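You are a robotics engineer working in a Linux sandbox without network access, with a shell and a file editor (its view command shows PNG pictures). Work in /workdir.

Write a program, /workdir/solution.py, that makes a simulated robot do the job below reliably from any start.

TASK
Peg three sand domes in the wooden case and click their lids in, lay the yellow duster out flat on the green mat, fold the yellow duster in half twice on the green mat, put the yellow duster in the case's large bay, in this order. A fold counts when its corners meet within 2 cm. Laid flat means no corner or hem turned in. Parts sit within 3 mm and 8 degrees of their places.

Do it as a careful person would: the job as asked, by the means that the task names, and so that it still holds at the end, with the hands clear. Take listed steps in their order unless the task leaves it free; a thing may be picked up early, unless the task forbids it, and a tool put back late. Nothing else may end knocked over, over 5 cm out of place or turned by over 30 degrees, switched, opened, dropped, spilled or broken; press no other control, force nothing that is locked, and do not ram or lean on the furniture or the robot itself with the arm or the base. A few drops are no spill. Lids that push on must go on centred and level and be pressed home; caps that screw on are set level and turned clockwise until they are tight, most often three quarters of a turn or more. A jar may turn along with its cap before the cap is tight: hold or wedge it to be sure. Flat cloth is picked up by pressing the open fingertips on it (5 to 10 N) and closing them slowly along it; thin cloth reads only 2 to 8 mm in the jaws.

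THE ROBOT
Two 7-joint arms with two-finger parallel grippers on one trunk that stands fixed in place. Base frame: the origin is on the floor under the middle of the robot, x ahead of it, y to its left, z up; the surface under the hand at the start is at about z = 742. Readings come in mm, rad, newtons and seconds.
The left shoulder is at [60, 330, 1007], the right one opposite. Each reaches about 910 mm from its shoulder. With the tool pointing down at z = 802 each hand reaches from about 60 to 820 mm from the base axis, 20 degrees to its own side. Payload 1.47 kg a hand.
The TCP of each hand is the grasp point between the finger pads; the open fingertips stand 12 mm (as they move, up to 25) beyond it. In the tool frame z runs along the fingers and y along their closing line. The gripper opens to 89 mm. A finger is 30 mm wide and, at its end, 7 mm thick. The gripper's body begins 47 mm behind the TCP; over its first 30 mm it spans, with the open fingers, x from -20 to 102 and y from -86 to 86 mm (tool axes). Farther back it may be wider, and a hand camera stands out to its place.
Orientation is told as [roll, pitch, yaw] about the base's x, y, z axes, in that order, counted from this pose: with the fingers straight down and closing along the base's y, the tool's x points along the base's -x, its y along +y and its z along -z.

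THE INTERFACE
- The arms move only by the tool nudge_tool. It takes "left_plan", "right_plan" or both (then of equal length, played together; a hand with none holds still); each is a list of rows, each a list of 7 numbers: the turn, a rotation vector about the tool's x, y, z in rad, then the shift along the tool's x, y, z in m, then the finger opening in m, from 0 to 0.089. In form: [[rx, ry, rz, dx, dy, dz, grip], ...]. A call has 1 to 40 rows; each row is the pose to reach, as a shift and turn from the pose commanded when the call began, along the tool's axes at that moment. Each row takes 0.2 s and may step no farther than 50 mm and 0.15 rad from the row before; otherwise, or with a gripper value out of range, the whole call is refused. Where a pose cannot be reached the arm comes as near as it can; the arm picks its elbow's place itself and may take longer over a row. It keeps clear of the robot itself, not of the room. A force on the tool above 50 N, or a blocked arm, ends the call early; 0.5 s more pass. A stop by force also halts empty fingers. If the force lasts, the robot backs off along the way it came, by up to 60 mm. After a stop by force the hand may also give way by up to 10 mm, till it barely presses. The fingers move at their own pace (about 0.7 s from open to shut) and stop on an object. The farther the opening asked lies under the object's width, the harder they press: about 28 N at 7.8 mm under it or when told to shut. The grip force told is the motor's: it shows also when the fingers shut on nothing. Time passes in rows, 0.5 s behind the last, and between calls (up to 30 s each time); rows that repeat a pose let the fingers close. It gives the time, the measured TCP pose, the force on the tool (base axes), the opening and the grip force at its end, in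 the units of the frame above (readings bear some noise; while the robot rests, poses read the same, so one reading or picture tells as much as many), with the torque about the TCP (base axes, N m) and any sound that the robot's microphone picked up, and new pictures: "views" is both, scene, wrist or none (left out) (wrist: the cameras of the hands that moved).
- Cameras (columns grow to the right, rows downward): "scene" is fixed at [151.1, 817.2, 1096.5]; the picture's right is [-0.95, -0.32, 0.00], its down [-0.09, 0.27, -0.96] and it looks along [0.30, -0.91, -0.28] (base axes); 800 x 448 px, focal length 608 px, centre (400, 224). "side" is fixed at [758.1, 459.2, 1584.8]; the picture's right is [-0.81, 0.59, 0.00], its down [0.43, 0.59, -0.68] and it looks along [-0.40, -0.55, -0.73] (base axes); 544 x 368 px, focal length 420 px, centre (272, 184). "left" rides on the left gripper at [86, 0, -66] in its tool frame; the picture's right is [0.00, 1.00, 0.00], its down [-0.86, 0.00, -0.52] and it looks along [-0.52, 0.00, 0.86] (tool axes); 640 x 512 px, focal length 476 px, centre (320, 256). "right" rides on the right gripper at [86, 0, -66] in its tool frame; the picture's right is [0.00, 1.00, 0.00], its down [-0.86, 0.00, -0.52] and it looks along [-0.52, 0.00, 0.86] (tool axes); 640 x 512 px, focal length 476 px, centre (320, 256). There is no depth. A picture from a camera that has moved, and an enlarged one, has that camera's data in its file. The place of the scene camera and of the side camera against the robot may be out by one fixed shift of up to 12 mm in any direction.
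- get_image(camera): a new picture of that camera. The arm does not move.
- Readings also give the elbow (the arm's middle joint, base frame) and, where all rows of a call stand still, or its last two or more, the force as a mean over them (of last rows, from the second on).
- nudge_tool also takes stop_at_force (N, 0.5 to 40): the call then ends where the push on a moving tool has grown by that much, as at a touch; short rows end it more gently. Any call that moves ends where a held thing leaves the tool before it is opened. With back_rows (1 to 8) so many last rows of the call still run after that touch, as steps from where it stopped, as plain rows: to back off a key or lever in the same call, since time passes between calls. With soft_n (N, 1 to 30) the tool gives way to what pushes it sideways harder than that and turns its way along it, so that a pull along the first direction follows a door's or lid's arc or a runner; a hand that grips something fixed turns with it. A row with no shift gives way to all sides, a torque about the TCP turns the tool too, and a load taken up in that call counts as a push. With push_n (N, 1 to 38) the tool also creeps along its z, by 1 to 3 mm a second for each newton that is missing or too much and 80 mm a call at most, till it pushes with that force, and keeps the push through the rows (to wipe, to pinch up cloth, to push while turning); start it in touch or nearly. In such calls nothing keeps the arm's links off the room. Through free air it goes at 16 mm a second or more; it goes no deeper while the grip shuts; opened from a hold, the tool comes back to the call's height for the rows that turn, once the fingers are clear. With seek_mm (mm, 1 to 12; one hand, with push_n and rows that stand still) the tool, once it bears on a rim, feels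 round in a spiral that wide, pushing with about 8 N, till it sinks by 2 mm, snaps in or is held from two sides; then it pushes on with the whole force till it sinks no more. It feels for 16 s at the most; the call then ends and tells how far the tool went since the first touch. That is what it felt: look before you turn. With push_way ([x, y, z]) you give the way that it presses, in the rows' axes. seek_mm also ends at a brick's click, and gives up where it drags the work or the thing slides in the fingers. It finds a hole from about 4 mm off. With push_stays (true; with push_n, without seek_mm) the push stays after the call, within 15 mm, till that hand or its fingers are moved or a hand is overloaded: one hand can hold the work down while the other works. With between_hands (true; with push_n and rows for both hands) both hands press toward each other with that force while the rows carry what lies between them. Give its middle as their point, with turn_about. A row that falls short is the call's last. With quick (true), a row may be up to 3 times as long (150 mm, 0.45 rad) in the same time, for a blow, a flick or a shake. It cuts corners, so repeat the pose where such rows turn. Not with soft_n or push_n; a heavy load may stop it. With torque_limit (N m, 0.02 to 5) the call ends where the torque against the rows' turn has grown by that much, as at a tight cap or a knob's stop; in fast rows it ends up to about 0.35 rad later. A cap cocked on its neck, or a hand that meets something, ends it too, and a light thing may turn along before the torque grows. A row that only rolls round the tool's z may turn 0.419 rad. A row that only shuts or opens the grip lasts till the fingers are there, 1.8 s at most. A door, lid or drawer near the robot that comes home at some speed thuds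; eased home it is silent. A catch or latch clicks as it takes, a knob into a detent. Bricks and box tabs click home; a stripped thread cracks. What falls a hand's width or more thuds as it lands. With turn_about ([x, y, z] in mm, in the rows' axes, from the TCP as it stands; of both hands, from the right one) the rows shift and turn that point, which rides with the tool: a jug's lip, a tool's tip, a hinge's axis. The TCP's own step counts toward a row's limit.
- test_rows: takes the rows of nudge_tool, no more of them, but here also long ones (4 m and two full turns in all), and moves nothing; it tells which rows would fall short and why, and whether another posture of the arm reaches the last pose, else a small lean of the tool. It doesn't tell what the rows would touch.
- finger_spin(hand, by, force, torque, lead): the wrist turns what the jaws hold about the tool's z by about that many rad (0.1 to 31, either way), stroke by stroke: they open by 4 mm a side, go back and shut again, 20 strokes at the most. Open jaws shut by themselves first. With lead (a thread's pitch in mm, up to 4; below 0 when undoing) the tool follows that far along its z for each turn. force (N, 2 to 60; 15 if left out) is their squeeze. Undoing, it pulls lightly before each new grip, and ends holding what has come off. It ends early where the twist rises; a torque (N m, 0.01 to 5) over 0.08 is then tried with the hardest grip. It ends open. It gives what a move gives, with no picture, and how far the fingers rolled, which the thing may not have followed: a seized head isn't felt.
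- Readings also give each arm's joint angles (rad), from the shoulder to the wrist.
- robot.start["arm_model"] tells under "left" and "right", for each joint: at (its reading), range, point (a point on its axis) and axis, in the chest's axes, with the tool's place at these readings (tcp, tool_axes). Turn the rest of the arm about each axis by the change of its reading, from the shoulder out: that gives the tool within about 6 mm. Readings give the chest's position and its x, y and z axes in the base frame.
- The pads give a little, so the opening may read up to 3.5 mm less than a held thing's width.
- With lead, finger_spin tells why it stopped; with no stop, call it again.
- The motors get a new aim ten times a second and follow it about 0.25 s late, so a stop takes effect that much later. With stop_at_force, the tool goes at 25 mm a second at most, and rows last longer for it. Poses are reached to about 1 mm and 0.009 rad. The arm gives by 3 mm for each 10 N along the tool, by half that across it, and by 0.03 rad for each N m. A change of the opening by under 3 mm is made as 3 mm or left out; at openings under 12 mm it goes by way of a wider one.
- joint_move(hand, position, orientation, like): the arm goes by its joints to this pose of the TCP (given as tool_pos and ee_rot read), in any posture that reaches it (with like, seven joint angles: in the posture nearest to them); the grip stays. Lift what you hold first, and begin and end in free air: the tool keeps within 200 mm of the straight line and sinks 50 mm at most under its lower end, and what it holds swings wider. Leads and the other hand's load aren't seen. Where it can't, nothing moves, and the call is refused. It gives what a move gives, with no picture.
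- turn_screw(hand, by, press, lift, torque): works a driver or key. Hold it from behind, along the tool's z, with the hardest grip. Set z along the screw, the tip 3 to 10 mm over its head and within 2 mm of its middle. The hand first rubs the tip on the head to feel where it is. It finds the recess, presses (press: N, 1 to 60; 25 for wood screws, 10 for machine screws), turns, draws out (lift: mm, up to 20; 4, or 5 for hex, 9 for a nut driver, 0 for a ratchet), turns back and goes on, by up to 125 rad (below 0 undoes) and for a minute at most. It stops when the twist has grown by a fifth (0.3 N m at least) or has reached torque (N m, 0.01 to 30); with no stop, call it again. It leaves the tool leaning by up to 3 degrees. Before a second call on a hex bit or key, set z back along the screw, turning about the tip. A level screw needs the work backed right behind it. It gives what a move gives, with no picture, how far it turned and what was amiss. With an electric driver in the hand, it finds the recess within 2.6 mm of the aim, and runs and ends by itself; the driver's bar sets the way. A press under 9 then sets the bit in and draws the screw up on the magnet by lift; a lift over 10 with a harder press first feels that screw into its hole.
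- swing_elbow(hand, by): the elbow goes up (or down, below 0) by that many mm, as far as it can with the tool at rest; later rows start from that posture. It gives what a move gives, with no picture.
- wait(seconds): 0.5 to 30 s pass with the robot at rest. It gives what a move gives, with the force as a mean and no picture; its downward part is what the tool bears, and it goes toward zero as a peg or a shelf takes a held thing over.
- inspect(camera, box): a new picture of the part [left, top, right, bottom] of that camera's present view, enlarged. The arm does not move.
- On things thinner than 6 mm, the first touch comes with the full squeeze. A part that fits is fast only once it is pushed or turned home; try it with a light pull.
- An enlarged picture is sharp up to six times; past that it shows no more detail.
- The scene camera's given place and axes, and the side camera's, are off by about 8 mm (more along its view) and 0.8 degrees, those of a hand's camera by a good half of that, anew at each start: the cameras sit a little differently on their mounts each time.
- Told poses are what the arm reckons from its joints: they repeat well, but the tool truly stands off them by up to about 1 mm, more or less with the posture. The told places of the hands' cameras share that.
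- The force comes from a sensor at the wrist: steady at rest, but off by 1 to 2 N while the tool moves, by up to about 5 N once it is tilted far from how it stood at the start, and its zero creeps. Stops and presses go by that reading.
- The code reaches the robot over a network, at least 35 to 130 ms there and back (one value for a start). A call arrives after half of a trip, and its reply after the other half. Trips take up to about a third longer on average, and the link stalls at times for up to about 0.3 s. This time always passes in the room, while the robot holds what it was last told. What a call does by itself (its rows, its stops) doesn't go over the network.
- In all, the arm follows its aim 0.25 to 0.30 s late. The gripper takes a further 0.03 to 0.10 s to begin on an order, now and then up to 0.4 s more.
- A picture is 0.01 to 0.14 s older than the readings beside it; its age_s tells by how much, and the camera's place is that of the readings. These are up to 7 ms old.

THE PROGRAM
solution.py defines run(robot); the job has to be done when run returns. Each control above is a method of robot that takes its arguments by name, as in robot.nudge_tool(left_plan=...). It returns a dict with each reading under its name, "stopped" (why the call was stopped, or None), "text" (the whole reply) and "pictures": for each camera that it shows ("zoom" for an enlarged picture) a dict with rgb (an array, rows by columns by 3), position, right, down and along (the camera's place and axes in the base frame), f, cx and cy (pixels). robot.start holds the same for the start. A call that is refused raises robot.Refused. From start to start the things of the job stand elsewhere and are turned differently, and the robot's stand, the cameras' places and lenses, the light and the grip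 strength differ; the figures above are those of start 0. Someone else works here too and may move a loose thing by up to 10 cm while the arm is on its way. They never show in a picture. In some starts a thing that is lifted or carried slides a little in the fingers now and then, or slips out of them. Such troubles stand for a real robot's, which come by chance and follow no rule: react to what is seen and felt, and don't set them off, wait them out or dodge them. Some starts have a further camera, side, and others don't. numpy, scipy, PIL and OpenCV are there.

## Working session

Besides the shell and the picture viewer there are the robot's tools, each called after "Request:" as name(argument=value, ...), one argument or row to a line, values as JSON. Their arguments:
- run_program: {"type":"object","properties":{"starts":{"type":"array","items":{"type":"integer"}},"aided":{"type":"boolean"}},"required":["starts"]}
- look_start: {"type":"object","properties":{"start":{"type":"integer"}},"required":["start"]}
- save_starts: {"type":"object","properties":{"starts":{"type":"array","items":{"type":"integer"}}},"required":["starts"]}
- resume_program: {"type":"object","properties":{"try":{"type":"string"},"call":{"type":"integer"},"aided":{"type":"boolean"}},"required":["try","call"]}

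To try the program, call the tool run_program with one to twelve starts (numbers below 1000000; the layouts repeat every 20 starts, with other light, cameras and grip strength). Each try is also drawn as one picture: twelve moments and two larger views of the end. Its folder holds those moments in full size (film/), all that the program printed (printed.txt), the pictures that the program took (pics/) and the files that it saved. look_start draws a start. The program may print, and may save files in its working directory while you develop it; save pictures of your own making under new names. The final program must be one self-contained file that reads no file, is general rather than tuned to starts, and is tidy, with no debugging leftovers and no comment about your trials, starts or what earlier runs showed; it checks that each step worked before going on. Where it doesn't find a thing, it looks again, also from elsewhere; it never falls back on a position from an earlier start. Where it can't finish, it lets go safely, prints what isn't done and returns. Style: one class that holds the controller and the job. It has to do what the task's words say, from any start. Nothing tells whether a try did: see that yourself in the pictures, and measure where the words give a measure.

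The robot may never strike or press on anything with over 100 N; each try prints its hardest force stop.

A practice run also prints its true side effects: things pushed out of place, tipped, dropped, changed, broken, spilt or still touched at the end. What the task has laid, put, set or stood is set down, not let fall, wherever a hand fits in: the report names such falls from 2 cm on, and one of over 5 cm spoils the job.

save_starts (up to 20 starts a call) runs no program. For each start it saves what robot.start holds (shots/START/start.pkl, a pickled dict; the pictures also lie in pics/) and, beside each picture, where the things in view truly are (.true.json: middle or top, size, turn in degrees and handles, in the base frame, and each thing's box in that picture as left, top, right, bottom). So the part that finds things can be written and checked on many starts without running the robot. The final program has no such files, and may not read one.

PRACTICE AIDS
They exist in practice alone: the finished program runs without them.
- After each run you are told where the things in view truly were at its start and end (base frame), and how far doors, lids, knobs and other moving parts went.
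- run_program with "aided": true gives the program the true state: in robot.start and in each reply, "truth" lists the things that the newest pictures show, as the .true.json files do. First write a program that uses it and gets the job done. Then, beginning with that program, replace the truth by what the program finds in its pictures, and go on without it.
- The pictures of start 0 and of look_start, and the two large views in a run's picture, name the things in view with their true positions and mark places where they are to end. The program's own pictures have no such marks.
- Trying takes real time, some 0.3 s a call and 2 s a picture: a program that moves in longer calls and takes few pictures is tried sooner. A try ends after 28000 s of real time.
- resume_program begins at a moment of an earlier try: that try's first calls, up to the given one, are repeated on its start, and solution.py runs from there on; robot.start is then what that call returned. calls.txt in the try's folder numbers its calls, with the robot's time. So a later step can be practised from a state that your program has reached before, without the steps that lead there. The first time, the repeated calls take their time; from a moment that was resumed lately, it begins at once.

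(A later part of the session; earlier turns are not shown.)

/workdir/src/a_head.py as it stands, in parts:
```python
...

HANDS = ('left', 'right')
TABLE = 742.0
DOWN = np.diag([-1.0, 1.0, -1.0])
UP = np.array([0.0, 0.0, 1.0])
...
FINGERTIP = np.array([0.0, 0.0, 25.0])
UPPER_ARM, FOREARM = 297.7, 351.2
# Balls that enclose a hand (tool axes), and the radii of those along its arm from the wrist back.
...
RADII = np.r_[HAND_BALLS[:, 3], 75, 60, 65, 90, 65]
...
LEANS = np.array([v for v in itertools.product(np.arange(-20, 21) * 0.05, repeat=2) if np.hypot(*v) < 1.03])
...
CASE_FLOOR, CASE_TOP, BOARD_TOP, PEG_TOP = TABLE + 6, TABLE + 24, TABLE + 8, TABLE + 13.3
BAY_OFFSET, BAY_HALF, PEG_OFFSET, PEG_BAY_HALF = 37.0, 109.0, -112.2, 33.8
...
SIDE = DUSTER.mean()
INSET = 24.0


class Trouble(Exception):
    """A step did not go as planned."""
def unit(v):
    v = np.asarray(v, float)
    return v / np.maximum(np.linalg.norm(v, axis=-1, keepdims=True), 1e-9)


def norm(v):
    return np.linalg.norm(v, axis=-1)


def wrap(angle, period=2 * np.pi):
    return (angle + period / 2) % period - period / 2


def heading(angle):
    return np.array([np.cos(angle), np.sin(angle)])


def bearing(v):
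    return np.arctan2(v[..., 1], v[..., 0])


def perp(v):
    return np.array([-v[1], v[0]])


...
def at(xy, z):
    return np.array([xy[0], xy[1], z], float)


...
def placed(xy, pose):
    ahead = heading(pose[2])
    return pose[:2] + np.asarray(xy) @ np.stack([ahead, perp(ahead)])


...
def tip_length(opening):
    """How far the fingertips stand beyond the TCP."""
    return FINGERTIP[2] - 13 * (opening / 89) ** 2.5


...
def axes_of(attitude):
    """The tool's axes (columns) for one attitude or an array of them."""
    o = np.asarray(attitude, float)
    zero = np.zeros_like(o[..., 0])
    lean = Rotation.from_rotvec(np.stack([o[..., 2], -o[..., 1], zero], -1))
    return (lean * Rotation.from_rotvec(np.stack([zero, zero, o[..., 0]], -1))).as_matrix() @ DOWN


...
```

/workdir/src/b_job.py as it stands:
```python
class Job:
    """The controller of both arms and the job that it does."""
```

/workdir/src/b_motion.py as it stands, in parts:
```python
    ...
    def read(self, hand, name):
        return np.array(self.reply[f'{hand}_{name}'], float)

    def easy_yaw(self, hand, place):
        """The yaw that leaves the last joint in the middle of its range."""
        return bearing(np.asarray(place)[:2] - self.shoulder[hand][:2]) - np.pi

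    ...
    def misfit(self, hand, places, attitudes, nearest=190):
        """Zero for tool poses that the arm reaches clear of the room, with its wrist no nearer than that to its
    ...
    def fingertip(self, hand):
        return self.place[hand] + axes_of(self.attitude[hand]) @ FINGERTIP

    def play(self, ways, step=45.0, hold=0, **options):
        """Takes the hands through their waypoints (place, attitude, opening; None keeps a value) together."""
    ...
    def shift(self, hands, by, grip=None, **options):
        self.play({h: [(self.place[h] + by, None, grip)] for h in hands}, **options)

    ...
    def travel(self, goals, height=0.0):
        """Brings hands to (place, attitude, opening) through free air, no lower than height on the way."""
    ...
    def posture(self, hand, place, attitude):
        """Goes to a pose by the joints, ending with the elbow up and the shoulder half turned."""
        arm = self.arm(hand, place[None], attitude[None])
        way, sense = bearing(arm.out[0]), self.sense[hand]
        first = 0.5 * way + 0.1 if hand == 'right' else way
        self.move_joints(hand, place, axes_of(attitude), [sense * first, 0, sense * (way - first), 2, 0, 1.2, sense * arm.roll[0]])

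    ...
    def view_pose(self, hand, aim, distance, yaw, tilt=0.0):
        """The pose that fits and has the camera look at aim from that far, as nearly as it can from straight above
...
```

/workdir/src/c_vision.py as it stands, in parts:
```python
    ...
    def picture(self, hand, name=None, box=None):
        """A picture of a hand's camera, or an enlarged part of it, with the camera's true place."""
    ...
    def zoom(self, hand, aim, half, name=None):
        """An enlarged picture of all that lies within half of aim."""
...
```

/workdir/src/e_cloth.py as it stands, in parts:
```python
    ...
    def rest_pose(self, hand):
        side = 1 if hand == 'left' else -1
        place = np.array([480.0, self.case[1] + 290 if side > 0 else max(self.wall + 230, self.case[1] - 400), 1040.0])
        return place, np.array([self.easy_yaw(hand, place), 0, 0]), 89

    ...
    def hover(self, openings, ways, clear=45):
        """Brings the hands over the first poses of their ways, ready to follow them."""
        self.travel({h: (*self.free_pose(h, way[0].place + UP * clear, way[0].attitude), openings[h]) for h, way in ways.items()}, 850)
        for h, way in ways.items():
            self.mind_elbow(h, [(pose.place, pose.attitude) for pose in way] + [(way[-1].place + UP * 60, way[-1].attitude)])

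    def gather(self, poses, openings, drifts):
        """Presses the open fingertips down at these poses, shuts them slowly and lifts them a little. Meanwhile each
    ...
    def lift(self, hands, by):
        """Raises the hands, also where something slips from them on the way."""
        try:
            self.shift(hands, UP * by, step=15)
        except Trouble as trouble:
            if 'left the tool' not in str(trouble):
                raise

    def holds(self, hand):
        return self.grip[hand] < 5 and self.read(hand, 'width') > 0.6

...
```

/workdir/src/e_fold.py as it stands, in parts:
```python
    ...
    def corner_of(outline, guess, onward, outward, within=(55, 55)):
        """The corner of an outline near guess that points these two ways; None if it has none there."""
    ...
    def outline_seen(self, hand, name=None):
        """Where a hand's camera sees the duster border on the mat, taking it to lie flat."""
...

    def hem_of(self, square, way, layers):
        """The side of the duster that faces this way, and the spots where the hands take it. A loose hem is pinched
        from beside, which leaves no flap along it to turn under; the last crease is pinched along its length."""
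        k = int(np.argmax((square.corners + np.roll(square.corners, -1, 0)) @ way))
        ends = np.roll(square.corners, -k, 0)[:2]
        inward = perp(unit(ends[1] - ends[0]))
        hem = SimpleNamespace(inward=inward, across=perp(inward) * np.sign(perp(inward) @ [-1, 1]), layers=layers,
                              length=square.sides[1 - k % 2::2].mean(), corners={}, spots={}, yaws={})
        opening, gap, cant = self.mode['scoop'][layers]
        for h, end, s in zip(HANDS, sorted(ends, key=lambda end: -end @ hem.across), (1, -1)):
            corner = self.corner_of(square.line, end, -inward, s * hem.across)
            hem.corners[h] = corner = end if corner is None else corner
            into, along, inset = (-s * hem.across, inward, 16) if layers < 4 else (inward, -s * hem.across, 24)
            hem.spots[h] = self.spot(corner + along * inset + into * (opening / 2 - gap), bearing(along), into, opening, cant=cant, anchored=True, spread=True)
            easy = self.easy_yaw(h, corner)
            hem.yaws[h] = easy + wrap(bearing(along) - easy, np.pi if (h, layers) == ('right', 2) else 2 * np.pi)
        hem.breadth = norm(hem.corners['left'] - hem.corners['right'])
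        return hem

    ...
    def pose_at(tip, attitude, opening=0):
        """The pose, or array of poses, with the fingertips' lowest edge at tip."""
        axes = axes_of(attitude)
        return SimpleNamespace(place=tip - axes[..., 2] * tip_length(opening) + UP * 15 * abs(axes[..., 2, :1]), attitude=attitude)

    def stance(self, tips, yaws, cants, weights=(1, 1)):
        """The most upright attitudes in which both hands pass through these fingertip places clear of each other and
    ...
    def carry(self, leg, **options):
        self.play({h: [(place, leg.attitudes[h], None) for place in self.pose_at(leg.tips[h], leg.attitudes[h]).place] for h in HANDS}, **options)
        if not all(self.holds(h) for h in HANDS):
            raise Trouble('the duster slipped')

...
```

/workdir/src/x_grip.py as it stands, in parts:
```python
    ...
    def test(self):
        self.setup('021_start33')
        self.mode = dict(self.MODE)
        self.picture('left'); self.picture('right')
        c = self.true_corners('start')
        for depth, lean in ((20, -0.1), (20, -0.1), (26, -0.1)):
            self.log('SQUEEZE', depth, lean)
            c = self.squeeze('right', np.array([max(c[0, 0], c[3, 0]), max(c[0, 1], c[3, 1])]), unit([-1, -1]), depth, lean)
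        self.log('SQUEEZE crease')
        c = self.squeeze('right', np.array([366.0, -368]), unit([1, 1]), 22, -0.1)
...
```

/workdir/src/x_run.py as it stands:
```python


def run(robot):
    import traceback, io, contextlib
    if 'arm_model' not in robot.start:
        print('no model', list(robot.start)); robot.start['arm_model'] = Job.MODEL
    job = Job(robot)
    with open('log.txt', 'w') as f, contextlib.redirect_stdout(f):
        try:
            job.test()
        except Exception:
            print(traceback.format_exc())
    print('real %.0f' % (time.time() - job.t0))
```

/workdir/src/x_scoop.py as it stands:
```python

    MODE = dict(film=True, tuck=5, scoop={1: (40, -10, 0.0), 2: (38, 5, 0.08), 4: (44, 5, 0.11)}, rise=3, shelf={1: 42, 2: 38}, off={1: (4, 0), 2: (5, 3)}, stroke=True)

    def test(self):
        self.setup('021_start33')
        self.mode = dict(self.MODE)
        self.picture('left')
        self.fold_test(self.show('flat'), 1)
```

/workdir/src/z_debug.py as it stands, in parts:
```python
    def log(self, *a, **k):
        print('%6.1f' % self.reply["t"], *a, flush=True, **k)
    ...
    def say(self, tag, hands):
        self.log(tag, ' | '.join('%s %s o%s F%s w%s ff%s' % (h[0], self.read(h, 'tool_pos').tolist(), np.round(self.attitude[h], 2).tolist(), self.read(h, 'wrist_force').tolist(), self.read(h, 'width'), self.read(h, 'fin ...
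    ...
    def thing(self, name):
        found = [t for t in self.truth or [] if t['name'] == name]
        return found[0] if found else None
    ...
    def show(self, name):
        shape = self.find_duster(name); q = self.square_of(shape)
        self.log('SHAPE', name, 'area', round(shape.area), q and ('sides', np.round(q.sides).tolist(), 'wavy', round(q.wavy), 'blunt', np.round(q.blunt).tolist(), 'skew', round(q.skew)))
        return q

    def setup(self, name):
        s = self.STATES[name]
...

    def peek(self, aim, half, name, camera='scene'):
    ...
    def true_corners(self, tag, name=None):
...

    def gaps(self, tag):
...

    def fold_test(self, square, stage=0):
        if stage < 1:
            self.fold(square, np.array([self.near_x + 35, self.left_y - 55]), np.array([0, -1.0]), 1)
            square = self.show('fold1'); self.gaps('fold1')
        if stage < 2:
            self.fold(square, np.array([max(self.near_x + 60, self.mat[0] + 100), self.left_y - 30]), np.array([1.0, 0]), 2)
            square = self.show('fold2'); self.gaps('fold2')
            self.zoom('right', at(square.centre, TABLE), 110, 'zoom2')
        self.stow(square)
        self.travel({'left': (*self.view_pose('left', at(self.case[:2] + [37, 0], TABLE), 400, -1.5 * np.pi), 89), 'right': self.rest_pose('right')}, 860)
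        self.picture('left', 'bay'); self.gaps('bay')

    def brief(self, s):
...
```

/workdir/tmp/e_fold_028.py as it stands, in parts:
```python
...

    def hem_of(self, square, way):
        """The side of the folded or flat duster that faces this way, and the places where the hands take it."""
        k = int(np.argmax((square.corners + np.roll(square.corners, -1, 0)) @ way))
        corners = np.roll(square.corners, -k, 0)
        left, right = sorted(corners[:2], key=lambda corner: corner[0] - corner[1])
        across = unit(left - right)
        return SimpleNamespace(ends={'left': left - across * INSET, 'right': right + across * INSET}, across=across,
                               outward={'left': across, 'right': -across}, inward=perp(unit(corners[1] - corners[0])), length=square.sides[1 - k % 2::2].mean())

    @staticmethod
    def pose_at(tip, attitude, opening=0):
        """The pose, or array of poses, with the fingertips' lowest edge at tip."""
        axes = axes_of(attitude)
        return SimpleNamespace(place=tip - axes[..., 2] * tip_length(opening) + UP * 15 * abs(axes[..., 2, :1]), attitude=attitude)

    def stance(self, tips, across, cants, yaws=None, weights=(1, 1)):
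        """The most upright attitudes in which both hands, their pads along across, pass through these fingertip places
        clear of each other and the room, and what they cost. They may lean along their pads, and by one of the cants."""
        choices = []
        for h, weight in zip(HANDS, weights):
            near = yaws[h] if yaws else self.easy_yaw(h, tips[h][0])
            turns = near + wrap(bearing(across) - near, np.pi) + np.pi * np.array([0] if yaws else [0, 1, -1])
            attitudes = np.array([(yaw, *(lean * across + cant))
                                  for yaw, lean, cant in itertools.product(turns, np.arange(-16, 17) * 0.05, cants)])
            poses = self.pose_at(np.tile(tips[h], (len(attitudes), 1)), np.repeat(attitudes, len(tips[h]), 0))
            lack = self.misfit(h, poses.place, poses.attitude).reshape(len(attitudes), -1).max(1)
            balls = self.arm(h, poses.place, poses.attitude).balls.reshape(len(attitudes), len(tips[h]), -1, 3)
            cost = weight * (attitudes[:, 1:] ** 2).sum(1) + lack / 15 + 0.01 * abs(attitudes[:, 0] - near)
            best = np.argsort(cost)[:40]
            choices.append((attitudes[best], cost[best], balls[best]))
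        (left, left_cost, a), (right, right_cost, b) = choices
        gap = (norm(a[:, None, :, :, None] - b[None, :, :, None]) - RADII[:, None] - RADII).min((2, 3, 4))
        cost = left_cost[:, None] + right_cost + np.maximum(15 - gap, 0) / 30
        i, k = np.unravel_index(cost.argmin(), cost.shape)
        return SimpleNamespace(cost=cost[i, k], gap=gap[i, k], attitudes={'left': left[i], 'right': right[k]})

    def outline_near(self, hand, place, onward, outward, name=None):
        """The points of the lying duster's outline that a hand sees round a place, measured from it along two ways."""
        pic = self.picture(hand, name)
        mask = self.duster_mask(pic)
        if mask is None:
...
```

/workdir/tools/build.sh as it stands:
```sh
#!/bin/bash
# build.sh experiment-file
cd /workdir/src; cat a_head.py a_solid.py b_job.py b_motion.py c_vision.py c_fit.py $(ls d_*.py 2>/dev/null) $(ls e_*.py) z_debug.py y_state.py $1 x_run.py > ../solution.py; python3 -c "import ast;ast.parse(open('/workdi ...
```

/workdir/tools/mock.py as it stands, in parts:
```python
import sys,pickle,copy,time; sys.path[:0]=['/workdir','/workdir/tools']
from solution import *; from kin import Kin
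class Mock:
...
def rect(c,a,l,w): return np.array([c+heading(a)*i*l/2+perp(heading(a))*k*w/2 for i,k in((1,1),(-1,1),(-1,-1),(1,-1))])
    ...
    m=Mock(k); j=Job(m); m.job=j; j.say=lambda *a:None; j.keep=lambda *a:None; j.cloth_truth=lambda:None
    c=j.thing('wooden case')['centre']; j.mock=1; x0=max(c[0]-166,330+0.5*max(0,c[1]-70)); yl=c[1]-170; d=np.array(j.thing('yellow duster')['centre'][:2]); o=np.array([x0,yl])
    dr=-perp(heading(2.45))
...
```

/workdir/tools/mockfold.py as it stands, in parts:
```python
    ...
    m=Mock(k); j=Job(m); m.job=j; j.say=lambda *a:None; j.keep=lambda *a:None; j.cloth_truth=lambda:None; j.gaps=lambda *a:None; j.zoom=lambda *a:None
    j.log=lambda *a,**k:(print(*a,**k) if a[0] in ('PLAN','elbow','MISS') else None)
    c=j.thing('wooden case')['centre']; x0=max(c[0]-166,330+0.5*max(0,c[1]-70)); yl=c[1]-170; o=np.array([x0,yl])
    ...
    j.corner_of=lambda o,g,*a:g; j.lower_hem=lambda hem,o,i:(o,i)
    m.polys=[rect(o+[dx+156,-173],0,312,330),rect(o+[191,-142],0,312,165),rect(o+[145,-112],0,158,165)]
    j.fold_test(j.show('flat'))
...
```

View /workdir/tmp/m.png

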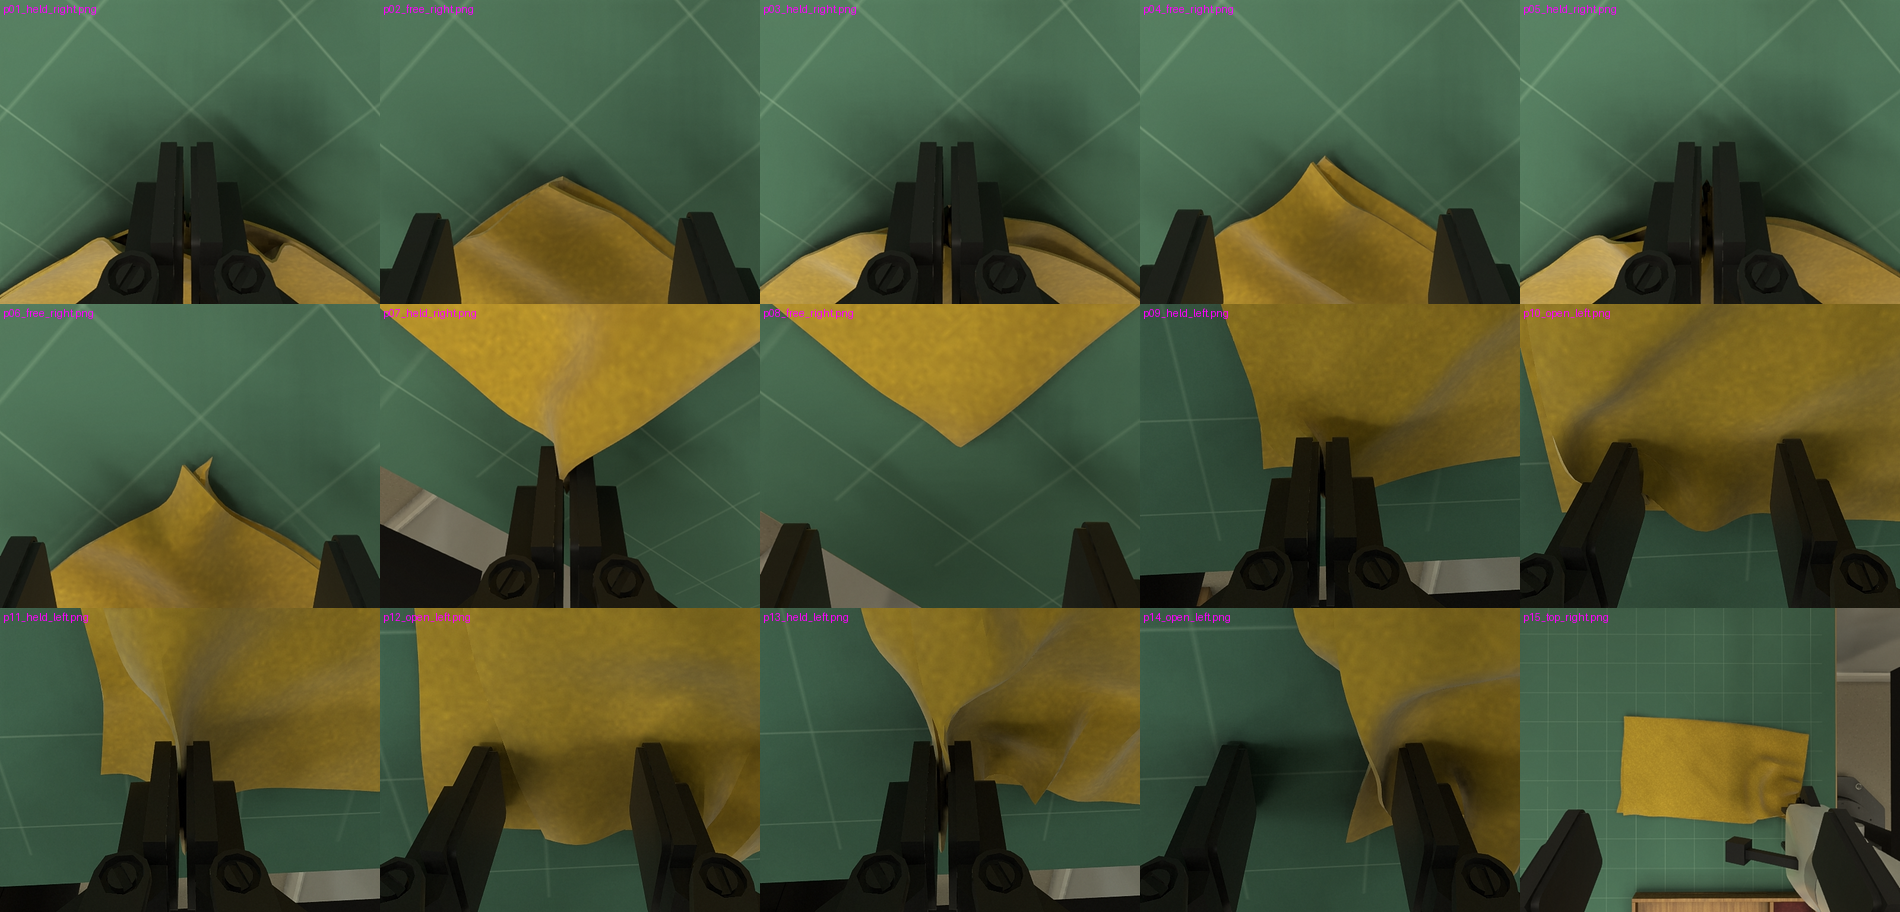

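```bash
cd /workdir && cp src/e_fold.py tmp/e_fold_033.py && cat > src/x_flip.py <<'E'

    MODE = dict(film=True, tuck=5, rise=3, depth={2: 24, 4: 26})

    def ends_of(self, square, way):
        k = int(np.argmax((square.corners + np.roll(square.corners, -1, 0)) @ way))
        ends = np.roll(square.corners, -k, 0)[:2]
        inward = perp(unit(ends[1] - ends[0]))
        hem = SimpleNamespace(inward=inward, across=perp(inward) * np.sign(perp(inward) @ [-1, 1]),
                              length=square.sides[1 - k % 2::2].mean(), corners={}, into={})
        for h, end, s in zip(HANDS, sorted(ends, key=lambda end: -end @ hem.across), (1, -1)):
            corner = self.corner_of(square.line, end, -inward, s * hem.across)
            hem.corners[h], hem.into[h] = end if corner is None else corner, unit(inward - s * hem.across)
        hem.breadth = norm(hem.corners['left'] - hem.corners['right'])
        return hem

    def take_corners(self, hem, depth):
        opening = 2 * depth + 20
        level, diagonal, poses = {}, {}, {}
        for h in HANDS:
            easy = self.easy_yaw(h, hem.corners[h])
            tip = at(hem.corners[h] + hem.into[h] * (depth - 14.5), TABLE)
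            level[h] = self.pose_at(tip + UP * 25, np.r_[easy + wrap(bearing(-hem.inward) - easy), 0.1 * hem.across * (-1 if h == 'left' else 1)])
            diagonal[h] = self.pose_at(tip, np.r_[easy + wrap(bearing(-hem.into[h]) - easy), -0.08 * hem.into[h]], opening)
        waiting = SimpleNamespace(place=level['right'].place - at(hem.across * 30, 0), attitude=level['right'].attitude)
        self.hover({'left': opening, 'right': 20}, {'left': [diagonal['left']], 'right': [waiting]}, 30)
        self.gather({'left': diagonal['left']}, {'left': opening}, {'left': np.zeros(3)})
        self.play({'left': [(level['left'].place, level['left'].attitude + [0, *(-0.1 * hem.across)], None)]})
        self.play({'right': [(diagonal['right'].place + UP * 30, diagonal['right'].attitude, opening)]})
        self.gather({'right': diagonal['right']}, {'right': opening}, {'right': np.zeros(3)})
        self.play({h: [(level[h].place, level[h].attitude, None)] for h in HANDS})
        self.true_corners('pinched'); [self.zoom(h, self.fingertip(h), 45, 'pinched') for h in HANDS]
        return {h: level[h].attitude[0] for h in HANDS}

    def go(self, corners, inward, across, way, yaws, inset, turn=0.0, **options):
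        tips = {h: np.array([at(corners[h] - s * across * inset + inward * u, z) for u, z in way]) for h, s in zip(HANDS, (1, -1))}
        yaws = {h: yaws[h] + s * turn for h, s in zip(HANDS, (1, -1))}
        leg = self.stance(tips, yaws, {h: np.outer([0, 0.08, -0.08, 0.15, -0.15, 0.3, -0.3, 0.5, -0.5], perp(heading(yaws[h]))) for h in HANDS})
        self.log(self.brief(leg))
        self.carry(leg, **options)

    def flip(self, square):
        hem, far = self.ends_of(square, np.array([-1.0, 0])), self.ends_of(square, np.array([1.0, 0]))
        depth = self.mode['depth'][2]
        yaws = self.take_corners(hem, depth)
        inset, half = 0.707 * (depth - 14.5), hem.length / 2
        arm = half - 0.707 * depth
        self.go(hem.corners, hem.inward, hem.across, [(45, TABLE + 75), (half - 50, TABLE + 0.8 * arm), (half + 10, TABLE + 0.9 * arm)], yaws, inset, step=25)
        self.true_corners('top'); self.peek(at(square.centre, TABLE + 60), 150, 'leg')
        corners = far.corners
        for way, turn in (([(-80, TABLE + 0.78 * arm), (-48, TABLE + 72)], 0.5), ([(-28, TABLE + 40)], 0.785)):
            self.go(corners, hem.inward, hem.across, way, yaws, inset + 10 * turn, turn, step=20, hold=1)
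            seen = {h: self.corner_of(self.outline_seen(h, 'corner'), corners[h], hem.inward, s * hem.across, (30, 30)) for h, s in zip(HANDS, (1, -1))}
            self.log('corners', corners, seen); self.true_corners('look')
            corners = {h: corners[h] if seen[h] is None else seen[h] for h in HANDS}
        self.go(corners, hem.inward, hem.across, [(-20, TABLE + 12)], yaws, 20, 0.785, step=14, hold=1)
        self.say('end', HANDS); self.true_corners('end'); [self.zoom(h, self.fingertip(h), 50, 'end') for h in HANDS]; self.peek(at(square.centre + [80, 0], TABLE + 20), 110, 'leg')
        self.shift(HANDS, 0, grip=45, hold=3)
        self.true_corners('open'); [self.zoom(h, self.fingertip(h), 50, 'open') for h in HANDS]
        self.lift(HANDS, 45)

    def put(self, square):
        inward = heading(self.case[2])
        hem = self.ends_of(square, -inward)
        depth = self.mode['depth'][4]
        yaws = self.take_corners(hem, depth)
        inset, hang = 0.707 * (depth - 14.5), hem.length - 0.707 * depth
        self.go(hem.corners, hem.inward, hem.across, [(25, TABLE + 70), (80, TABLE + hang - 10), (110, TABLE + hang + 50)], yaws, inset, step=25)
        self.true_corners('up'); self.peek(self.fingertip('left') - UP * 80, 110, 'up')
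        corners = {h: placed([BAY_OFFSET - hem.length / 2, s * hem.breadth / 2], self.case) for h, s in zip(HANDS, (1, -1))}
        hang += CASE_FLOOR
        for way, step in (([(hem.length - 20, hang + 50)], 25), ([(hem.length + 5, hang + 20), (hem.length - 30, hang - 10)], 15),
                          ([(inset + 45, hang - 70), (inset + 6, CASE_FLOOR + 30), (inset, CASE_FLOOR + 12)], 15)):
            self.go(corners, inward, perp(inward), way, yaws, inset, step=step, hold=2)
            self.true_corners('leg'); self.peek(at(self.case[:2] + [40, 0], TABLE + 60), 130, 'leg')
        self.say('end', HANDS)
        self.shift(HANDS, 0, grip=30, hold=3)
        self.lift(HANDS, 45)

    def test(self):
        self.setup('021_start33')
        self.mode = dict(self.MODE)
        self.picture('left')
        self.flip(self.show('fold1'))
        square = self.show('fold2'); self.gaps('fold2')
        self.zoom('right', at(square.centre, TABLE), 110, 'zoom2')
        self.put(square)
        self.travel({'left': (*self.view_pose('left', at(self.case[:2] + [37, 0], TABLE), 400, -1.5 * np.pi), 89), 'right': self.rest_pose('right')}, 860)
        self.picture('left', 'bay'); self.gaps('bay')
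E
tools/build.sh x_flip.py && cat > tools/mockflip.py <<'E'
import sys; sys.path[:0]=['/workdir','/workdir/tools']
from mock import *
import os; os.chdir('/workdir/tmp')
for k in map(int,sys.argv[1:]):
    m=Mock(k); j=Job(m); m.job=j; j.say=lambda *a:None; j.keep=lambda *a:None; j.cloth_truth=lambda:None; j.gaps=lambda *a:None; j.zoom=lambda *a:None; j.peek=j.true_corners=lambda *a:None
    j.log=lambda *a,**k:(print(*a,**k) if str(a[0])[:4] in ('PLAN','elbo','MISS','cost') else None)
    c=j.thing('wooden case')['centre']; x0=max(c[0]-166,330+0.5*max(0,c[1]-70)); yl=c[1]-170; o=np.array([x0,yl])
    j.case=np.r_[c[:2],0.]; j.mat=j.case[:2]-[191,660]; j.wall=j.mat[1]-30; j.near_x=x0; j.left_y=yl
    j.mode=dict(j.MODE,film=False); j.outline_seen=lambda *a:np.zeros((0,2))
    print('=====',k,c); j.posture('left',*j.rest_pose('left')[:2]); j.posture('right',*j.rest_pose('right')[:2]); t=time.time()
    j.corner_of=lambda o,g,*a:g
    m.polys=[rect(o+[197,-167],0,312,165),rect(o+[275,-167],0,158,165)]
    j.flip(j.show('flat')); j.put(j.show('flat'))
    print('cpu',time.time()-t,'margin',m.marg)
E
python3 tools/mockflip.py 13 2>&1 | cut -c1-150 | tail -70
```

```text
===== 13 [490.0, 50.0, 754.0]
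cost 0.02 gap 38 [[-3.14, 0.1, -0.08], [-3.14, -0.0, 0.0]]
cost 0.18 gap 38 [[-2.64, 0.41, -0.12], [-3.64, -0.0, 0.0]]
cost 0.25 gap 73 [[-2.36, 0.35, -0.35], [-3.93, -0.0, 0.0]]
cost 0.25 gap 62 [[-2.36, 0.35, -0.35], [-3.93, -0.0, 0.0]]
elbow left -4 [-178.   -7.]
   MISFIT left 40 [ 534. -212.  785.] [-3.93 -0.06  0.06] span [665.] bend [1.47] roll [-0.07] wall [0.] {}
   LIMIT left [534.0, -212.0, 785.0] [1.09, 1.68, 0.83, -0.43, -0.86, 1.79, -0.05]
   MISFIT left 39 [ 534. -212.  765.] [-3.93 -0.06  0.06] span [664.] bend [1.44] roll [-0.06] wall [0.] {'push_n': 8}
   LIMIT left [534.0, -212.0, 765.0] [38.89, 40.12, 2.74, -44.68, -44.1, 29.34, 52.88]
   MISFIT left 39 [ 534. -212.  765.] [-3.93 -0.06  0.06] span [664.] bend [1.44] roll [-0.06] wall [0.] {'push_n': 8}
   LIMIT left [534.0, -212.0, 765.0] [30.06, -32.53, -124.0, -22.46, 194.69, 154.6, 135.66]
   MISFIT left 39 [ 534. -212.  768.] [-3.93 -0.06  0.06] span [664.] bend [1.45] roll [-0.06] wall [0.] {}
   LIMIT left [534.0, -212.0, 768.0] [25.1, 0.48, -128.21, -102.78, 228.16, 162.84, 162.54]
   MISFIT left 40 [ 534. -212.  793.] [-3.93 -0.06  0.06] span [665.] bend [1.49] roll [-0.07] wall [0.] {}
   LIMIT left [534.0, -212.0, 793.0] [230.72, 149.23, -173.34, 308.83, 119.0, 149.56, 522.51]
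   MISFIT left 31 [ 534. -212.  793.] [-3.81 -0.05  0.02] span [656.] bend [1.45] roll [-0.17] wall [0.] {}
   LIMIT left [533.0, -211.0, 793.0] [228.21, 152.8, -170.02, 291.25, 117.53, 150.06, 536.45]
   LIMIT left [533.0, -209.0, 792.0] [226.9, 146.24, -170.11, 295.0, 119.97, 152.35, 528.64]
cost 0.21 gap 81 [[-3.14, 0.35, -0.3], [-3.14, 0.0, -0.0]]
   LIMIT left [541.0, -204.0, 839.0] [226.79, 146.44, -170.23, 294.55, 119.82, 152.22, 528.78]
cost 0.00 gap 26 [[-3.14, 0.0, -0.0], [-3.14, 0.0, -0.0]]
   LIMIT left [623.0, -181.0, 961.0] [226.82, 146.03, -170.15, 294.98, 119.88, 152.28, 528.57]
cost 0.00 gap 26 [[-3.14, 0.0, -0.0], [-3.14, 0.0, -0.0]]
   LIMIT left [577.0, 125.0, 904.0] [226.29, 146.32, -170.09, 294.33, 119.93, 153.01, 528.35]
cost 0.00 gap 26 [[-3.14, 0.0, -0.0], [-3.14, 0.0, -0.0]]
   LIMIT left [461.0, 125.0, 803.0] [226.21, 146.78, -170.18, 293.81, 119.9, 153.03, 528.5]
   LIMIT left [455.0, 125.0, 785.0] [226.2, 146.84, -170.2, 293.78, 119.88, 153.0, 528.5]
   LIMIT left [455.0, 125.0, 830.0] [226.23, 146.71, -170.14, 293.8, 119.93, 153.1, 528.52]
cpu 1.185286045074463 margin 285.6849043861176
```

```bash
cd /workdir && python3 - <<'E'
s=open('tmp/e_fold_033.py').read()
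head=s[:s.index("    def hem_of")]
body='''    def hem_of(self, square, way):
        """The side of the duster that faces this way, with each hand's corner of it."""
        k = int(np.argmax((square.corners + np.roll(square.corners, -1, 0)) @ way))
        ends = np.roll(square.corners, -k, 0)[:2]
        inward = perp(unit(ends[1] - ends[0]))
        hem = SimpleNamespace(inward=inward, across=perp(inward) * np.sign(perp(inward) @ [-1, 1]),
                              length=square.sides[1 - k % 2::2].mean(), corners={})
        for h, end in zip(HANDS, sorted(ends, key=lambda end: -end @ hem.across)):
            corner = self.corner_of(square.line, end, -inward, SIGN[h] * hem.across)
            hem.corners[h] = end if corner is None else corner
        hem.breadth = norm(hem.corners['left'] - hem.corners['right'])
        return hem

    @staticmethod
    def pose_at(point, attitude, opening=0):
        """The pose, or array of poses, with the fingertips' ends on the camera's side at point, and no part of them lower."""
        axes = axes_of(attitude)
        rise = PAD * np.maximum(axes[..., 2, :1], 0) + opening / 2 * abs(axes[..., 2, 1:2])
        return SimpleNamespace(place=point - axes @ [PAD / 2, 0, tip_length(opening)] + UP * rise, attitude=attitude)

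    def facing(self, hand, place, way):
        """The yaw that has the camera on this side of the hand, or the nearest that the wrist allows."""
        easy = self.easy_yaw(hand, place)
        return easy + np.clip(wrap(bearing(-way) - easy), -2.7, 2.7)

    def astride(self, hand, corner, into, depth):
        """The most upright pose with a fingertip on the mat on either side of a corner, their inner ends lowest."""
        yaw, opening = self.facing(hand, corner, into), 2 * depth + 26
        attitudes = np.c_[np.full(13, yaw), np.outer(np.linspace(0.08, 0.68, 13), heading(yaw))]
        places = self.pose_at(at(corner + into * depth, TABLE), attitudes, opening).place
        lack = self.misfit(hand, places, attitudes)
        k = np.argmin(lack + np.arange(13))
        self.log('astride', hand, np.round(attitudes[k], 2), round(lack[k]))  #dbg
        if lack[k] > 12:
            raise Trouble('a corner is out of reach')
        return SimpleNamespace(place=places[k], attitude=attitudes[k], opening=opening, drift=at(into, 0) * 0.35)

    def stance(self, corners, inward, way, turn=0.0):
        """How both hands follow a way, given as (how far inward, how high) from two corners, with their cameras inward
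        and then turned outward by so much: as upright as they can, clear of each other and the room."""
        across, choices, points = unit(corners['left'] - corners['right']), [], {}
        for h in HANDS:
            points[h] = np.array([at(corners[h] - SIGN[h] * across * self.mode['held'] + inward * u, z) for u, z in way])
            yaw = self.facing(h, points[h][-1], inward * np.cos(turn) + SIGN[h] * across * np.sin(turn))
            attitudes = np.c_[np.full(len(LEANS[::4]), yaw), LEANS[::4]]
            poses = self.pose_at(np.tile(points[h], (len(attitudes), 1)), np.repeat(attitudes, len(way), 0))
            lack = self.misfit(h, poses.place + UP * 10, poses.attitude).reshape(len(attitudes), -1).max(1)
            balls = self.arm(h, poses.place, poses.attitude).balls.reshape(len(attitudes), len(way), -1, 3)
            cost = (attitudes[:, 1:] ** 2).sum(1) + lack / 15
            best = np.argsort(cost)[:50]
            choices.append((attitudes[best], cost[best], balls[best]))
        (left, left_cost, a), (right, right_cost, b) = choices
        gap = (norm(a[:, None, :, :, None] - b[None, :, :, None]) - RADII[:, None] - RADII).min((2, 3, 4))
        cost = left_cost[:, None] + right_cost + np.maximum(12 - gap, 0) / 20
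        i, k = np.unravel_index(cost.argmin(), cost.shape)
        return SimpleNamespace(cost=cost[i, k], gap=gap[i, k], points=points, attitudes={'left': left[i], 'right': right[k]})

    def way_of(self, hand, stance):
        return [self.pose_at(point, stance.attitudes[hand]) for point in stance.points[hand]]

    def carry(self, stance, **options):
        self.log('carry', self.brief(stance))  #dbg
        self.play({h: [(pose.place, pose.attitude, None) for pose in self.way_of(h, stance)] for h in HANDS}, **options)
        if not all(self.holds(h) for h in HANDS):
            raise Trouble('the duster slipped')

    def take_corners(self, hem, depth, onward):
        """Squeezes all layers of a hem's two corners up between the fingers, one hand after the other."""
        poses = {h: self.astride(h, hem.corners[h], unit(hem.inward - SIGN[h] * hem.across), depth) for h in HANDS}
        lifted = self.stance(hem.corners, hem.inward, [(self.mode['held'], TABLE + 22)])
        self.log('lifted', self.brief(lifted))  #dbg
        ready = {h: self.way_of(h, lifted)[0] for h in HANDS}
        later = {h: [pose for stance in onward for pose in self.way_of(h, stance)] for h in HANDS}
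        aside = SimpleNamespace(place=ready['right'].place - at(hem.across * 50, 0), attitude=ready['right'].attitude)
        if self.mode['film']: self.true_corners('before')  #dbg
        self.hover({h: poses[h].opening for h in HANDS}, {'left': [poses['left'], ready['left']] + later['left'],
                                                          'right': [aside, poses['right']] + later['right']}, 35)
        for h, pose in poses.items():
            self.play({h: [(pose.place + UP * 35, pose.attitude, None)]})
            self.gather({h: pose}, {h: pose.opening}, {h: pose.drift})
            self.play({h: [(ready[h].place, ready[h].attitude, None)]})
            if self.mode['film']: self.true_corners('pinched'); self.zoom(h, self.fingertip(h), 50, 'pinched')  #dbg
            if not self.holds(h):
                raise Trouble('a corner was missed')

    def set_free(self, opening):
        """Opens both hands where they are, and lifts them."""
        self.say('end', HANDS)  #dbg
        if self.mode['film']: self.true_corners('end'); [self.zoom(h, self.fingertip(h), 50, 'end') for h in HANDS]  #dbg
        self.play({h: [(self.place[h] + UP * opening / 2 * abs(axes_of(self.attitude[h])[2, 1]), None, opening)] for h in HANDS}, hold=3)
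        if self.mode['film']: self.true_corners('open'); [self.zoom(h, self.fingertip(h), 50, 'open') for h in HANDS]  #dbg
        self.lift(HANDS, 45)

    def fold(self, square, way, limit):
        """Lifts the hem that faces this way over onto the opposite one, aiming at the corners that the hands see there.
        The duster is first drawn that way where the crease would lie short of the limit."""
        hem, held = self.hem_of(square, way), self.mode['held']
        half, arm = hem.length / 2, hem.length / 2 - held
        drawn = max(limit - (np.mean(list(hem.corners.values()), 0) + hem.inward * half) @ way, 0)
        goal = {h: corner - hem.inward * drawn for h, corner in self.hem_of(square, -way).corners.items()}
        rise = [(-half - 55, TABLE + arm + 5)] if drawn else [(-half - 0.75 * arm, TABLE + 0.5 * arm), (-half - 0.4 * arm, TABLE + 0.8 * arm)]
        legs = [(rise, 0), ([(-half + 0.1 * arm, TABLE + 0.9 * arm)], 0), ([(-half + 0.5 * arm, TABLE + 0.72 * arm), (-held - 35, TABLE + 68)], 0.5),
                ([(-held - 10, TABLE + 38)], np.pi / 4), ([(-held, TABLE + 10)], np.pi / 4)]
        self.take_corners(hem, self.mode['depth'], [self.stance(goal, hem.inward, *leg) for leg in legs])
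        for k, leg in enumerate(legs):
            if k > 2:
                seen = {h: self.corner_of(self.outline_seen(h, 'corner'), goal[h], hem.inward, SIGN[h] * hem.across, (40, 35)) for h in HANDS}
                self.log('corners', {h: np.round(goal[h]).tolist() for h in HANDS}, {h: None if seen[h] is None else np.round(seen[h]).tolist() for h in HANDS})  #dbg
                goal = {h: goal[h] if seen[h] is None else seen[h] for h in HANDS}
            self.carry(self.stance(goal, hem.inward, *leg), step=25 if k < 3 else 14, hold=int(k > 1))
            if self.mode['film'] and k < 4: self.true_corners('leg'); self.peek(at(sum(goal.values()) / 2 - hem.inward * 100, TABLE + 50), 160, 'leg')  #dbg
        self.set_free(40)

    def stow(self, square):
        """Hangs the folded duster by the ends of its last crease and lays it in the bay from the far wall on."""
        inward = heading(self.case[2])
        hem, held = self.hem_of(square, -inward), self.mode['held']
        goal = {h: placed([BAY_OFFSET - hem.length / 2, SIGN[h] * hem.breadth / 2], self.case) for h in HANDS}
        hang = CASE_FLOOR + hem.length - held
        legs = [self.stance(hem.corners, hem.inward, [(40, TABLE + 70), (90, hang - 15), (120, hang + 45)])] + [
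            self.stance(goal, inward, way) for way in ([(hem.length - 20, hang + 50)], [(hem.length + 5, hang + 20), (hem.length - 30, hang - 10)],
                                                       [(held + 45, hang - 65), (held + 6, CASE_FLOOR + 30), (held, CASE_FLOOR + 12)])]
        self.take_corners(hem, self.mode['depth4'], legs)
        for leg, step in zip(legs, (25, 25, 15, 15)):
            self.carry(leg, step=step, hold=2)
            if self.mode['film']: self.true_corners('leg'); self.peek(self.fingertip('left') - UP * 40, 130, 'leg')  #dbg
        self.set_free(34)
'''
open('src/e_fold.py','w').write(head+body)
p='src/a_head.py'; s=open(p).read()
s=s.replace("HANDS = ('left', 'right')\n","HANDS = ('left', 'right')\nSIGN = {'left': 1, 'right': -1}\n").replace("INSET = 24.0\n","").replace("UPPER_ARM, FOREARM","PAD = 29.0\nUPPER_ARM, FOREARM",1)
open(p,'w').write(s)
p='src/z_debug.py'; s=open(p).read()
s=s.replace("self.fold(square, np.array([self.near_x + 35, self.left_y - 55]), np.array([0, -1.0]), 1)","self.fold(square, np.array([0, 1.0]), self.left_y + 5)")
s=s.replace("self.fold(square, np.array([max(self.near_x + 60, self.mat[0] + 100), self.left_y - 30]), np.array([1.0, 0]), 2)","self.fold(square, np.array([-1.0, 0]), -1e4)")
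open(p,'w').write(s)
open('src/x_scoop.py','w').write('''
    MODE = dict(film=True, tuck=5, rise=3, depth=20, depth4=23, held=22)

    def test(self):
        self.setup('021_start33')
        self.mode = dict(self.MODE)
        self.picture('left')
        self.fold_test(self.show('flat'), 0)
''')
p='tools/mockfold.py'; s=open(p).read()
s=s.replace("('PLAN','elbow','MISS')","('astride','lifted','carry','elbow','MISS')").replace("rect(o+[191,-142],0,312,165),rect(o+[145,-112],0,158,165)","rect(o+[dx+156,-75],0,312,165),rect(o+[dx+232,-75],0,160,165)").replace("'DX',20","'DX',35")
open(p,'w').write(s)
E
tools/build.sh x_scoop.py && python3 tools/mockfold.py 13 6 15 2>&1 | cut -c1-150 | tail -120
```

```text
===== 13 [490.0, 50.0, 754.0]
astride left [-3.93 -0.06  0.06] 0
astride right [-5.5   0.06  0.06] 0
lifted cost 0.01 gap 19 [[-4.71, 0.05, -0.05], [-4.71, 0.0, 0.0]]
   GAP -32 [ 369. -131.  850.] [ 705. -133.  850.] {'quick': True}
   GAP -8 [ 369. -131.  797.] [ 705. -133.  824.] {}
   GAP -13 [ 377. -139.  795.] [ 705. -133.  824.] {}
   GAP -10 [ 378. -138.  794.] [ 705. -133.  824.] {}
carry cost 0.01 gap 13 [[-4.71, 0.0, 0.0], [-4.71, -0.05, 0.05]]
carry cost 0.02 gap 13 [[-4.71, 0.1, -0.1], [-4.71, 0.0, 0.0]]
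carry cost 0.05 gap 12 [[-5.21, -0.05, -0.15], [-4.21, -0.1, 0.1]]
carry cost 0.05 gap 13 [[-5.5, 0.0, -0.2], [-3.93, -0.05, 0.05]]
carry cost 0.03 gap 16 [[-5.5, 0.1, -0.1], [-3.93, -0.05, 0.05]]
   GAP -14 [ 394. -247.  860.] [ 646. -251.  860.] {'quick': True}
astride left [-3.93 -0.06  0.06] 0
astride right [-2.36 -0.06 -0.06] 0
lifted cost 0.01 gap 14 [[-3.14, 0.0, 0.0], [-3.14, -0.05, 0.05]]
carry cost 0.01 gap 14 [[-3.14, 0.0, 0.0], [-3.14, -0.05, 0.05]]
carry cost 0.01 gap 14 [[-3.14, 0.0, 0.0], [-3.14, -0.05, 0.05]]
carry cost 0.02 gap 15 [[-2.64, 0.1, -0.1], [-3.64, 0.0, 0.0]]
carry cost 0.05 gap 20 [[-2.36, 0.15, -0.15], [-3.93, 0.0, 0.0]]
carry cost 0.05 gap 20 [[-2.36, 0.15, -0.15], [-3.93, 0.0, 0.0]]
astride left [-3.93 -0.06  0.06] 0
astride right [-2.36 -0.06 -0.06] 0
lifted cost 0.01 gap 14 [[-3.14, 0.0, 0.0], [-3.14, -0.05, 0.05]]
   GAP -6 [ 523. -133.  789.] [ 531. -263.  793.] {}
carry cost 0.05 gap 40 [[-3.14, 0.15, -0.15], [-3.14, 0.0, 0.0]]
carry cost 0.01 gap 14 [[-3.14, 0.0, 0.0], [-3.14, -0.05, 0.05]]
carry cost 0.01 gap 14 [[-3.14, 0.0, 0.0], [-3.14, -0.05, 0.05]]
carry cost 0.01 gap 14 [[-3.14, 0.0, 0.0], [-3.14, -0.05, 0.05]]
cpu 3.19236159324646 margin 276.152985826647
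===== 6 [440.0, 0.0, 754.0]
astride left [-3.93 -0.06  0.06] 0
astride right [-5.5   0.06  0.06] 0
lifted cost 0.02 gap 20 [[-4.71, 0.1, -0.1], [-4.71, 0.0, 0.0]]
   GAP -45 [ 369. -181.  850.] [ 705. -183.  850.] {'quick': True}
   GAP -14 [ 369. -181.  797.] [ 705. -183.  824.] {}
   GAP -6 [ 369. -181.  787.] [ 705. -183.  824.] {}
   GAP -18 [ 377. -189.  795.] [ 705. -183.  824.] {}
   GAP -14 [ 378. -188.  794.] [ 705. -183.  824.] {}
carry cost 0.02 gap 17 [[-4.71, 0.1, -0.1], [-4.71, 0.0, 0.0]]
carry cost 0.04 gap 17 [[-4.71, 0.0, -0.2], [-4.71, 0.0, 0.0]]
carry cost 0.07 gap 14 [[-5.21, 0.05, -0.25], [-4.21, 0.0, 0.0]]
carry cost 0.06 gap 13 [[-5.5, 0.0, -0.2], [-3.93, -0.1, 0.1]]
carry cost 0.05 gap 17 [[-5.5, 0.15, -0.15], [-3.93, 0.0, 0.0]]
   GAP -17 [ 393. -296.  860.] [ 645. -299.  860.] {'quick': True}
astride left [-3.93 -0.06  0.06] 0
astride right [-2.36 -0.06 -0.06] 0
lifted cost 0.01 gap 14 [[-3.14, 0.05, -0.05], [-3.14, 0.0, 0.0]]
carry cost 0.01 gap 13 [[-3.14, 0.0, 0.0], [-3.14, -0.05, 0.05]]
carry cost 0.01 gap 14 [[-3.14, 0.05, -0.05], [-3.14, 0.0, 0.0]]
carry cost 0.08 gap 31 [[-2.64, 0.2, -0.2], [-3.64, 0.0, 0.0]]
carry cost 0.10 gap 25 [[-2.36, 0.25, -0.2], [-3.93, 0.0, 0.0]]
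carry cost 0.15 gap 37 [[-2.36, 0.15, -0.35], [-3.93, 0.0, 0.0]]
astride left [-3.93 -0.06  0.06] 0
astride right [-2.36 -0.06 -0.06] 0
lifted cost 0.01 gap 14 [[-3.14, 0.05, -0.05], [-3.14, 0.0, 0.0]]
carry cost 0.15 gap 57 [[-3.14, 0.15, -0.35], [-3.14, 0.0, 0.0]]
carry cost 0.01 gap 14 [[-3.14, 0.0, 0.0], [-3.14, -0.05, 0.05]]
carry cost 0.01 gap 14 [[-3.14, 0.0, 0.0], [-3.14, -0.05, 0.05]]
carry cost 0.01 gap 14 [[-3.14, 0.0, 0.0], [-3.14, -0.05, 0.05]]
cpu 3.0501577854156494 margin 313.49113123173265
===== 15 [540.0, 200.0, 754.0]
astride left [-3.93 -0.06  0.06] 0
astride right [-5.36  0.17  0.22] 0
lifted cost 0.06 gap 26 [[-4.71, 0.1, -0.1], [-4.71, 0.2, 0.0]]
elbow right 2 [-53.  39.]
   GAP -9 [442.  11. 795.] [762.  14. 822.] {}
carry cost 0.20 gap 18 [[-4.71, 0.0, 0.0], [-4.71, 0.4, 0.2]]
carry cost 0.08 gap 24 [[-4.71, 0.0, 0.0], [-4.71, 0.2, 0.2]]
carry cost 0.04 gap 23 [[-5.21, 0.1, -0.1], [-4.21, 0.1, 0.1]]
carry cost 0.02 gap 16 [[-5.5, 0.1, -0.1], [-3.93, 0.0, 0.0]]
carry cost 0.02 gap 16 [[-5.5, 0.1, -0.1], [-3.93, 0.0, 0.0]]
astride left [-3.93 -0.06  0.06] 0
astride right [-2.36 -0.06 -0.06] 0
lifted cost 0.01 gap 12 [[-3.14, 0.0, 0.0], [-3.14, -0.05, 0.05]]
carry cost 0.01 gap 13 [[-3.14, 0.0, 0.0], [-3.14, -0.05, 0.05]]
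carry cost 0.01 gap 13 [[-3.14, 0.0, 0.0], [-3.14, -0.05, 0.05]]
carry cost 0.01 gap 15 [[-2.64, 0.05, -0.05], [-3.64, -0.05, 0.05]]
carry cost 0.03 gap 19 [[-2.35, 0.05, -0.05], [-3.92, 0.1, 0.1]]
carry cost 0.03 gap 19 [[-2.35, 0.1, -0.1], [-3.92, -0.05, 0.05]]
astride left [-3.93 -0.06  0.06] 0
astride right [-2.36 -0.06 -0.06] 0
lifted cost 0.01 gap 13 [[-3.14, 0.0, 0.0], [-3.14, -0.05, 0.05]]
   GAP -5 [588.  17. 789.] [ 597. -112.  768.] {}
   GAP -7 [588.  17. 789.] [ 597. -112.  793.] {}
carry cost 0.02 gap 28 [[-3.14, 0.1, -0.1], [-3.14, 0.0, 0.0]]
carry cost 0.08 gap 44 [[-3.14, 0.0, 0.0], [-3.14, 0.2, 0.2]]
carry cost 0.08 gap 44 [[-3.14, 0.0, 0.0], [-3.14, 0.2, 0.2]]
carry cost 0.01 gap 13 [[-3.14, 0.0, 0.0], [-3.14, -0.05, 0.05]]
elbow right -5 [ 8. 36.]
cpu 3.7873082160949707 margin 169.5166968118466
```

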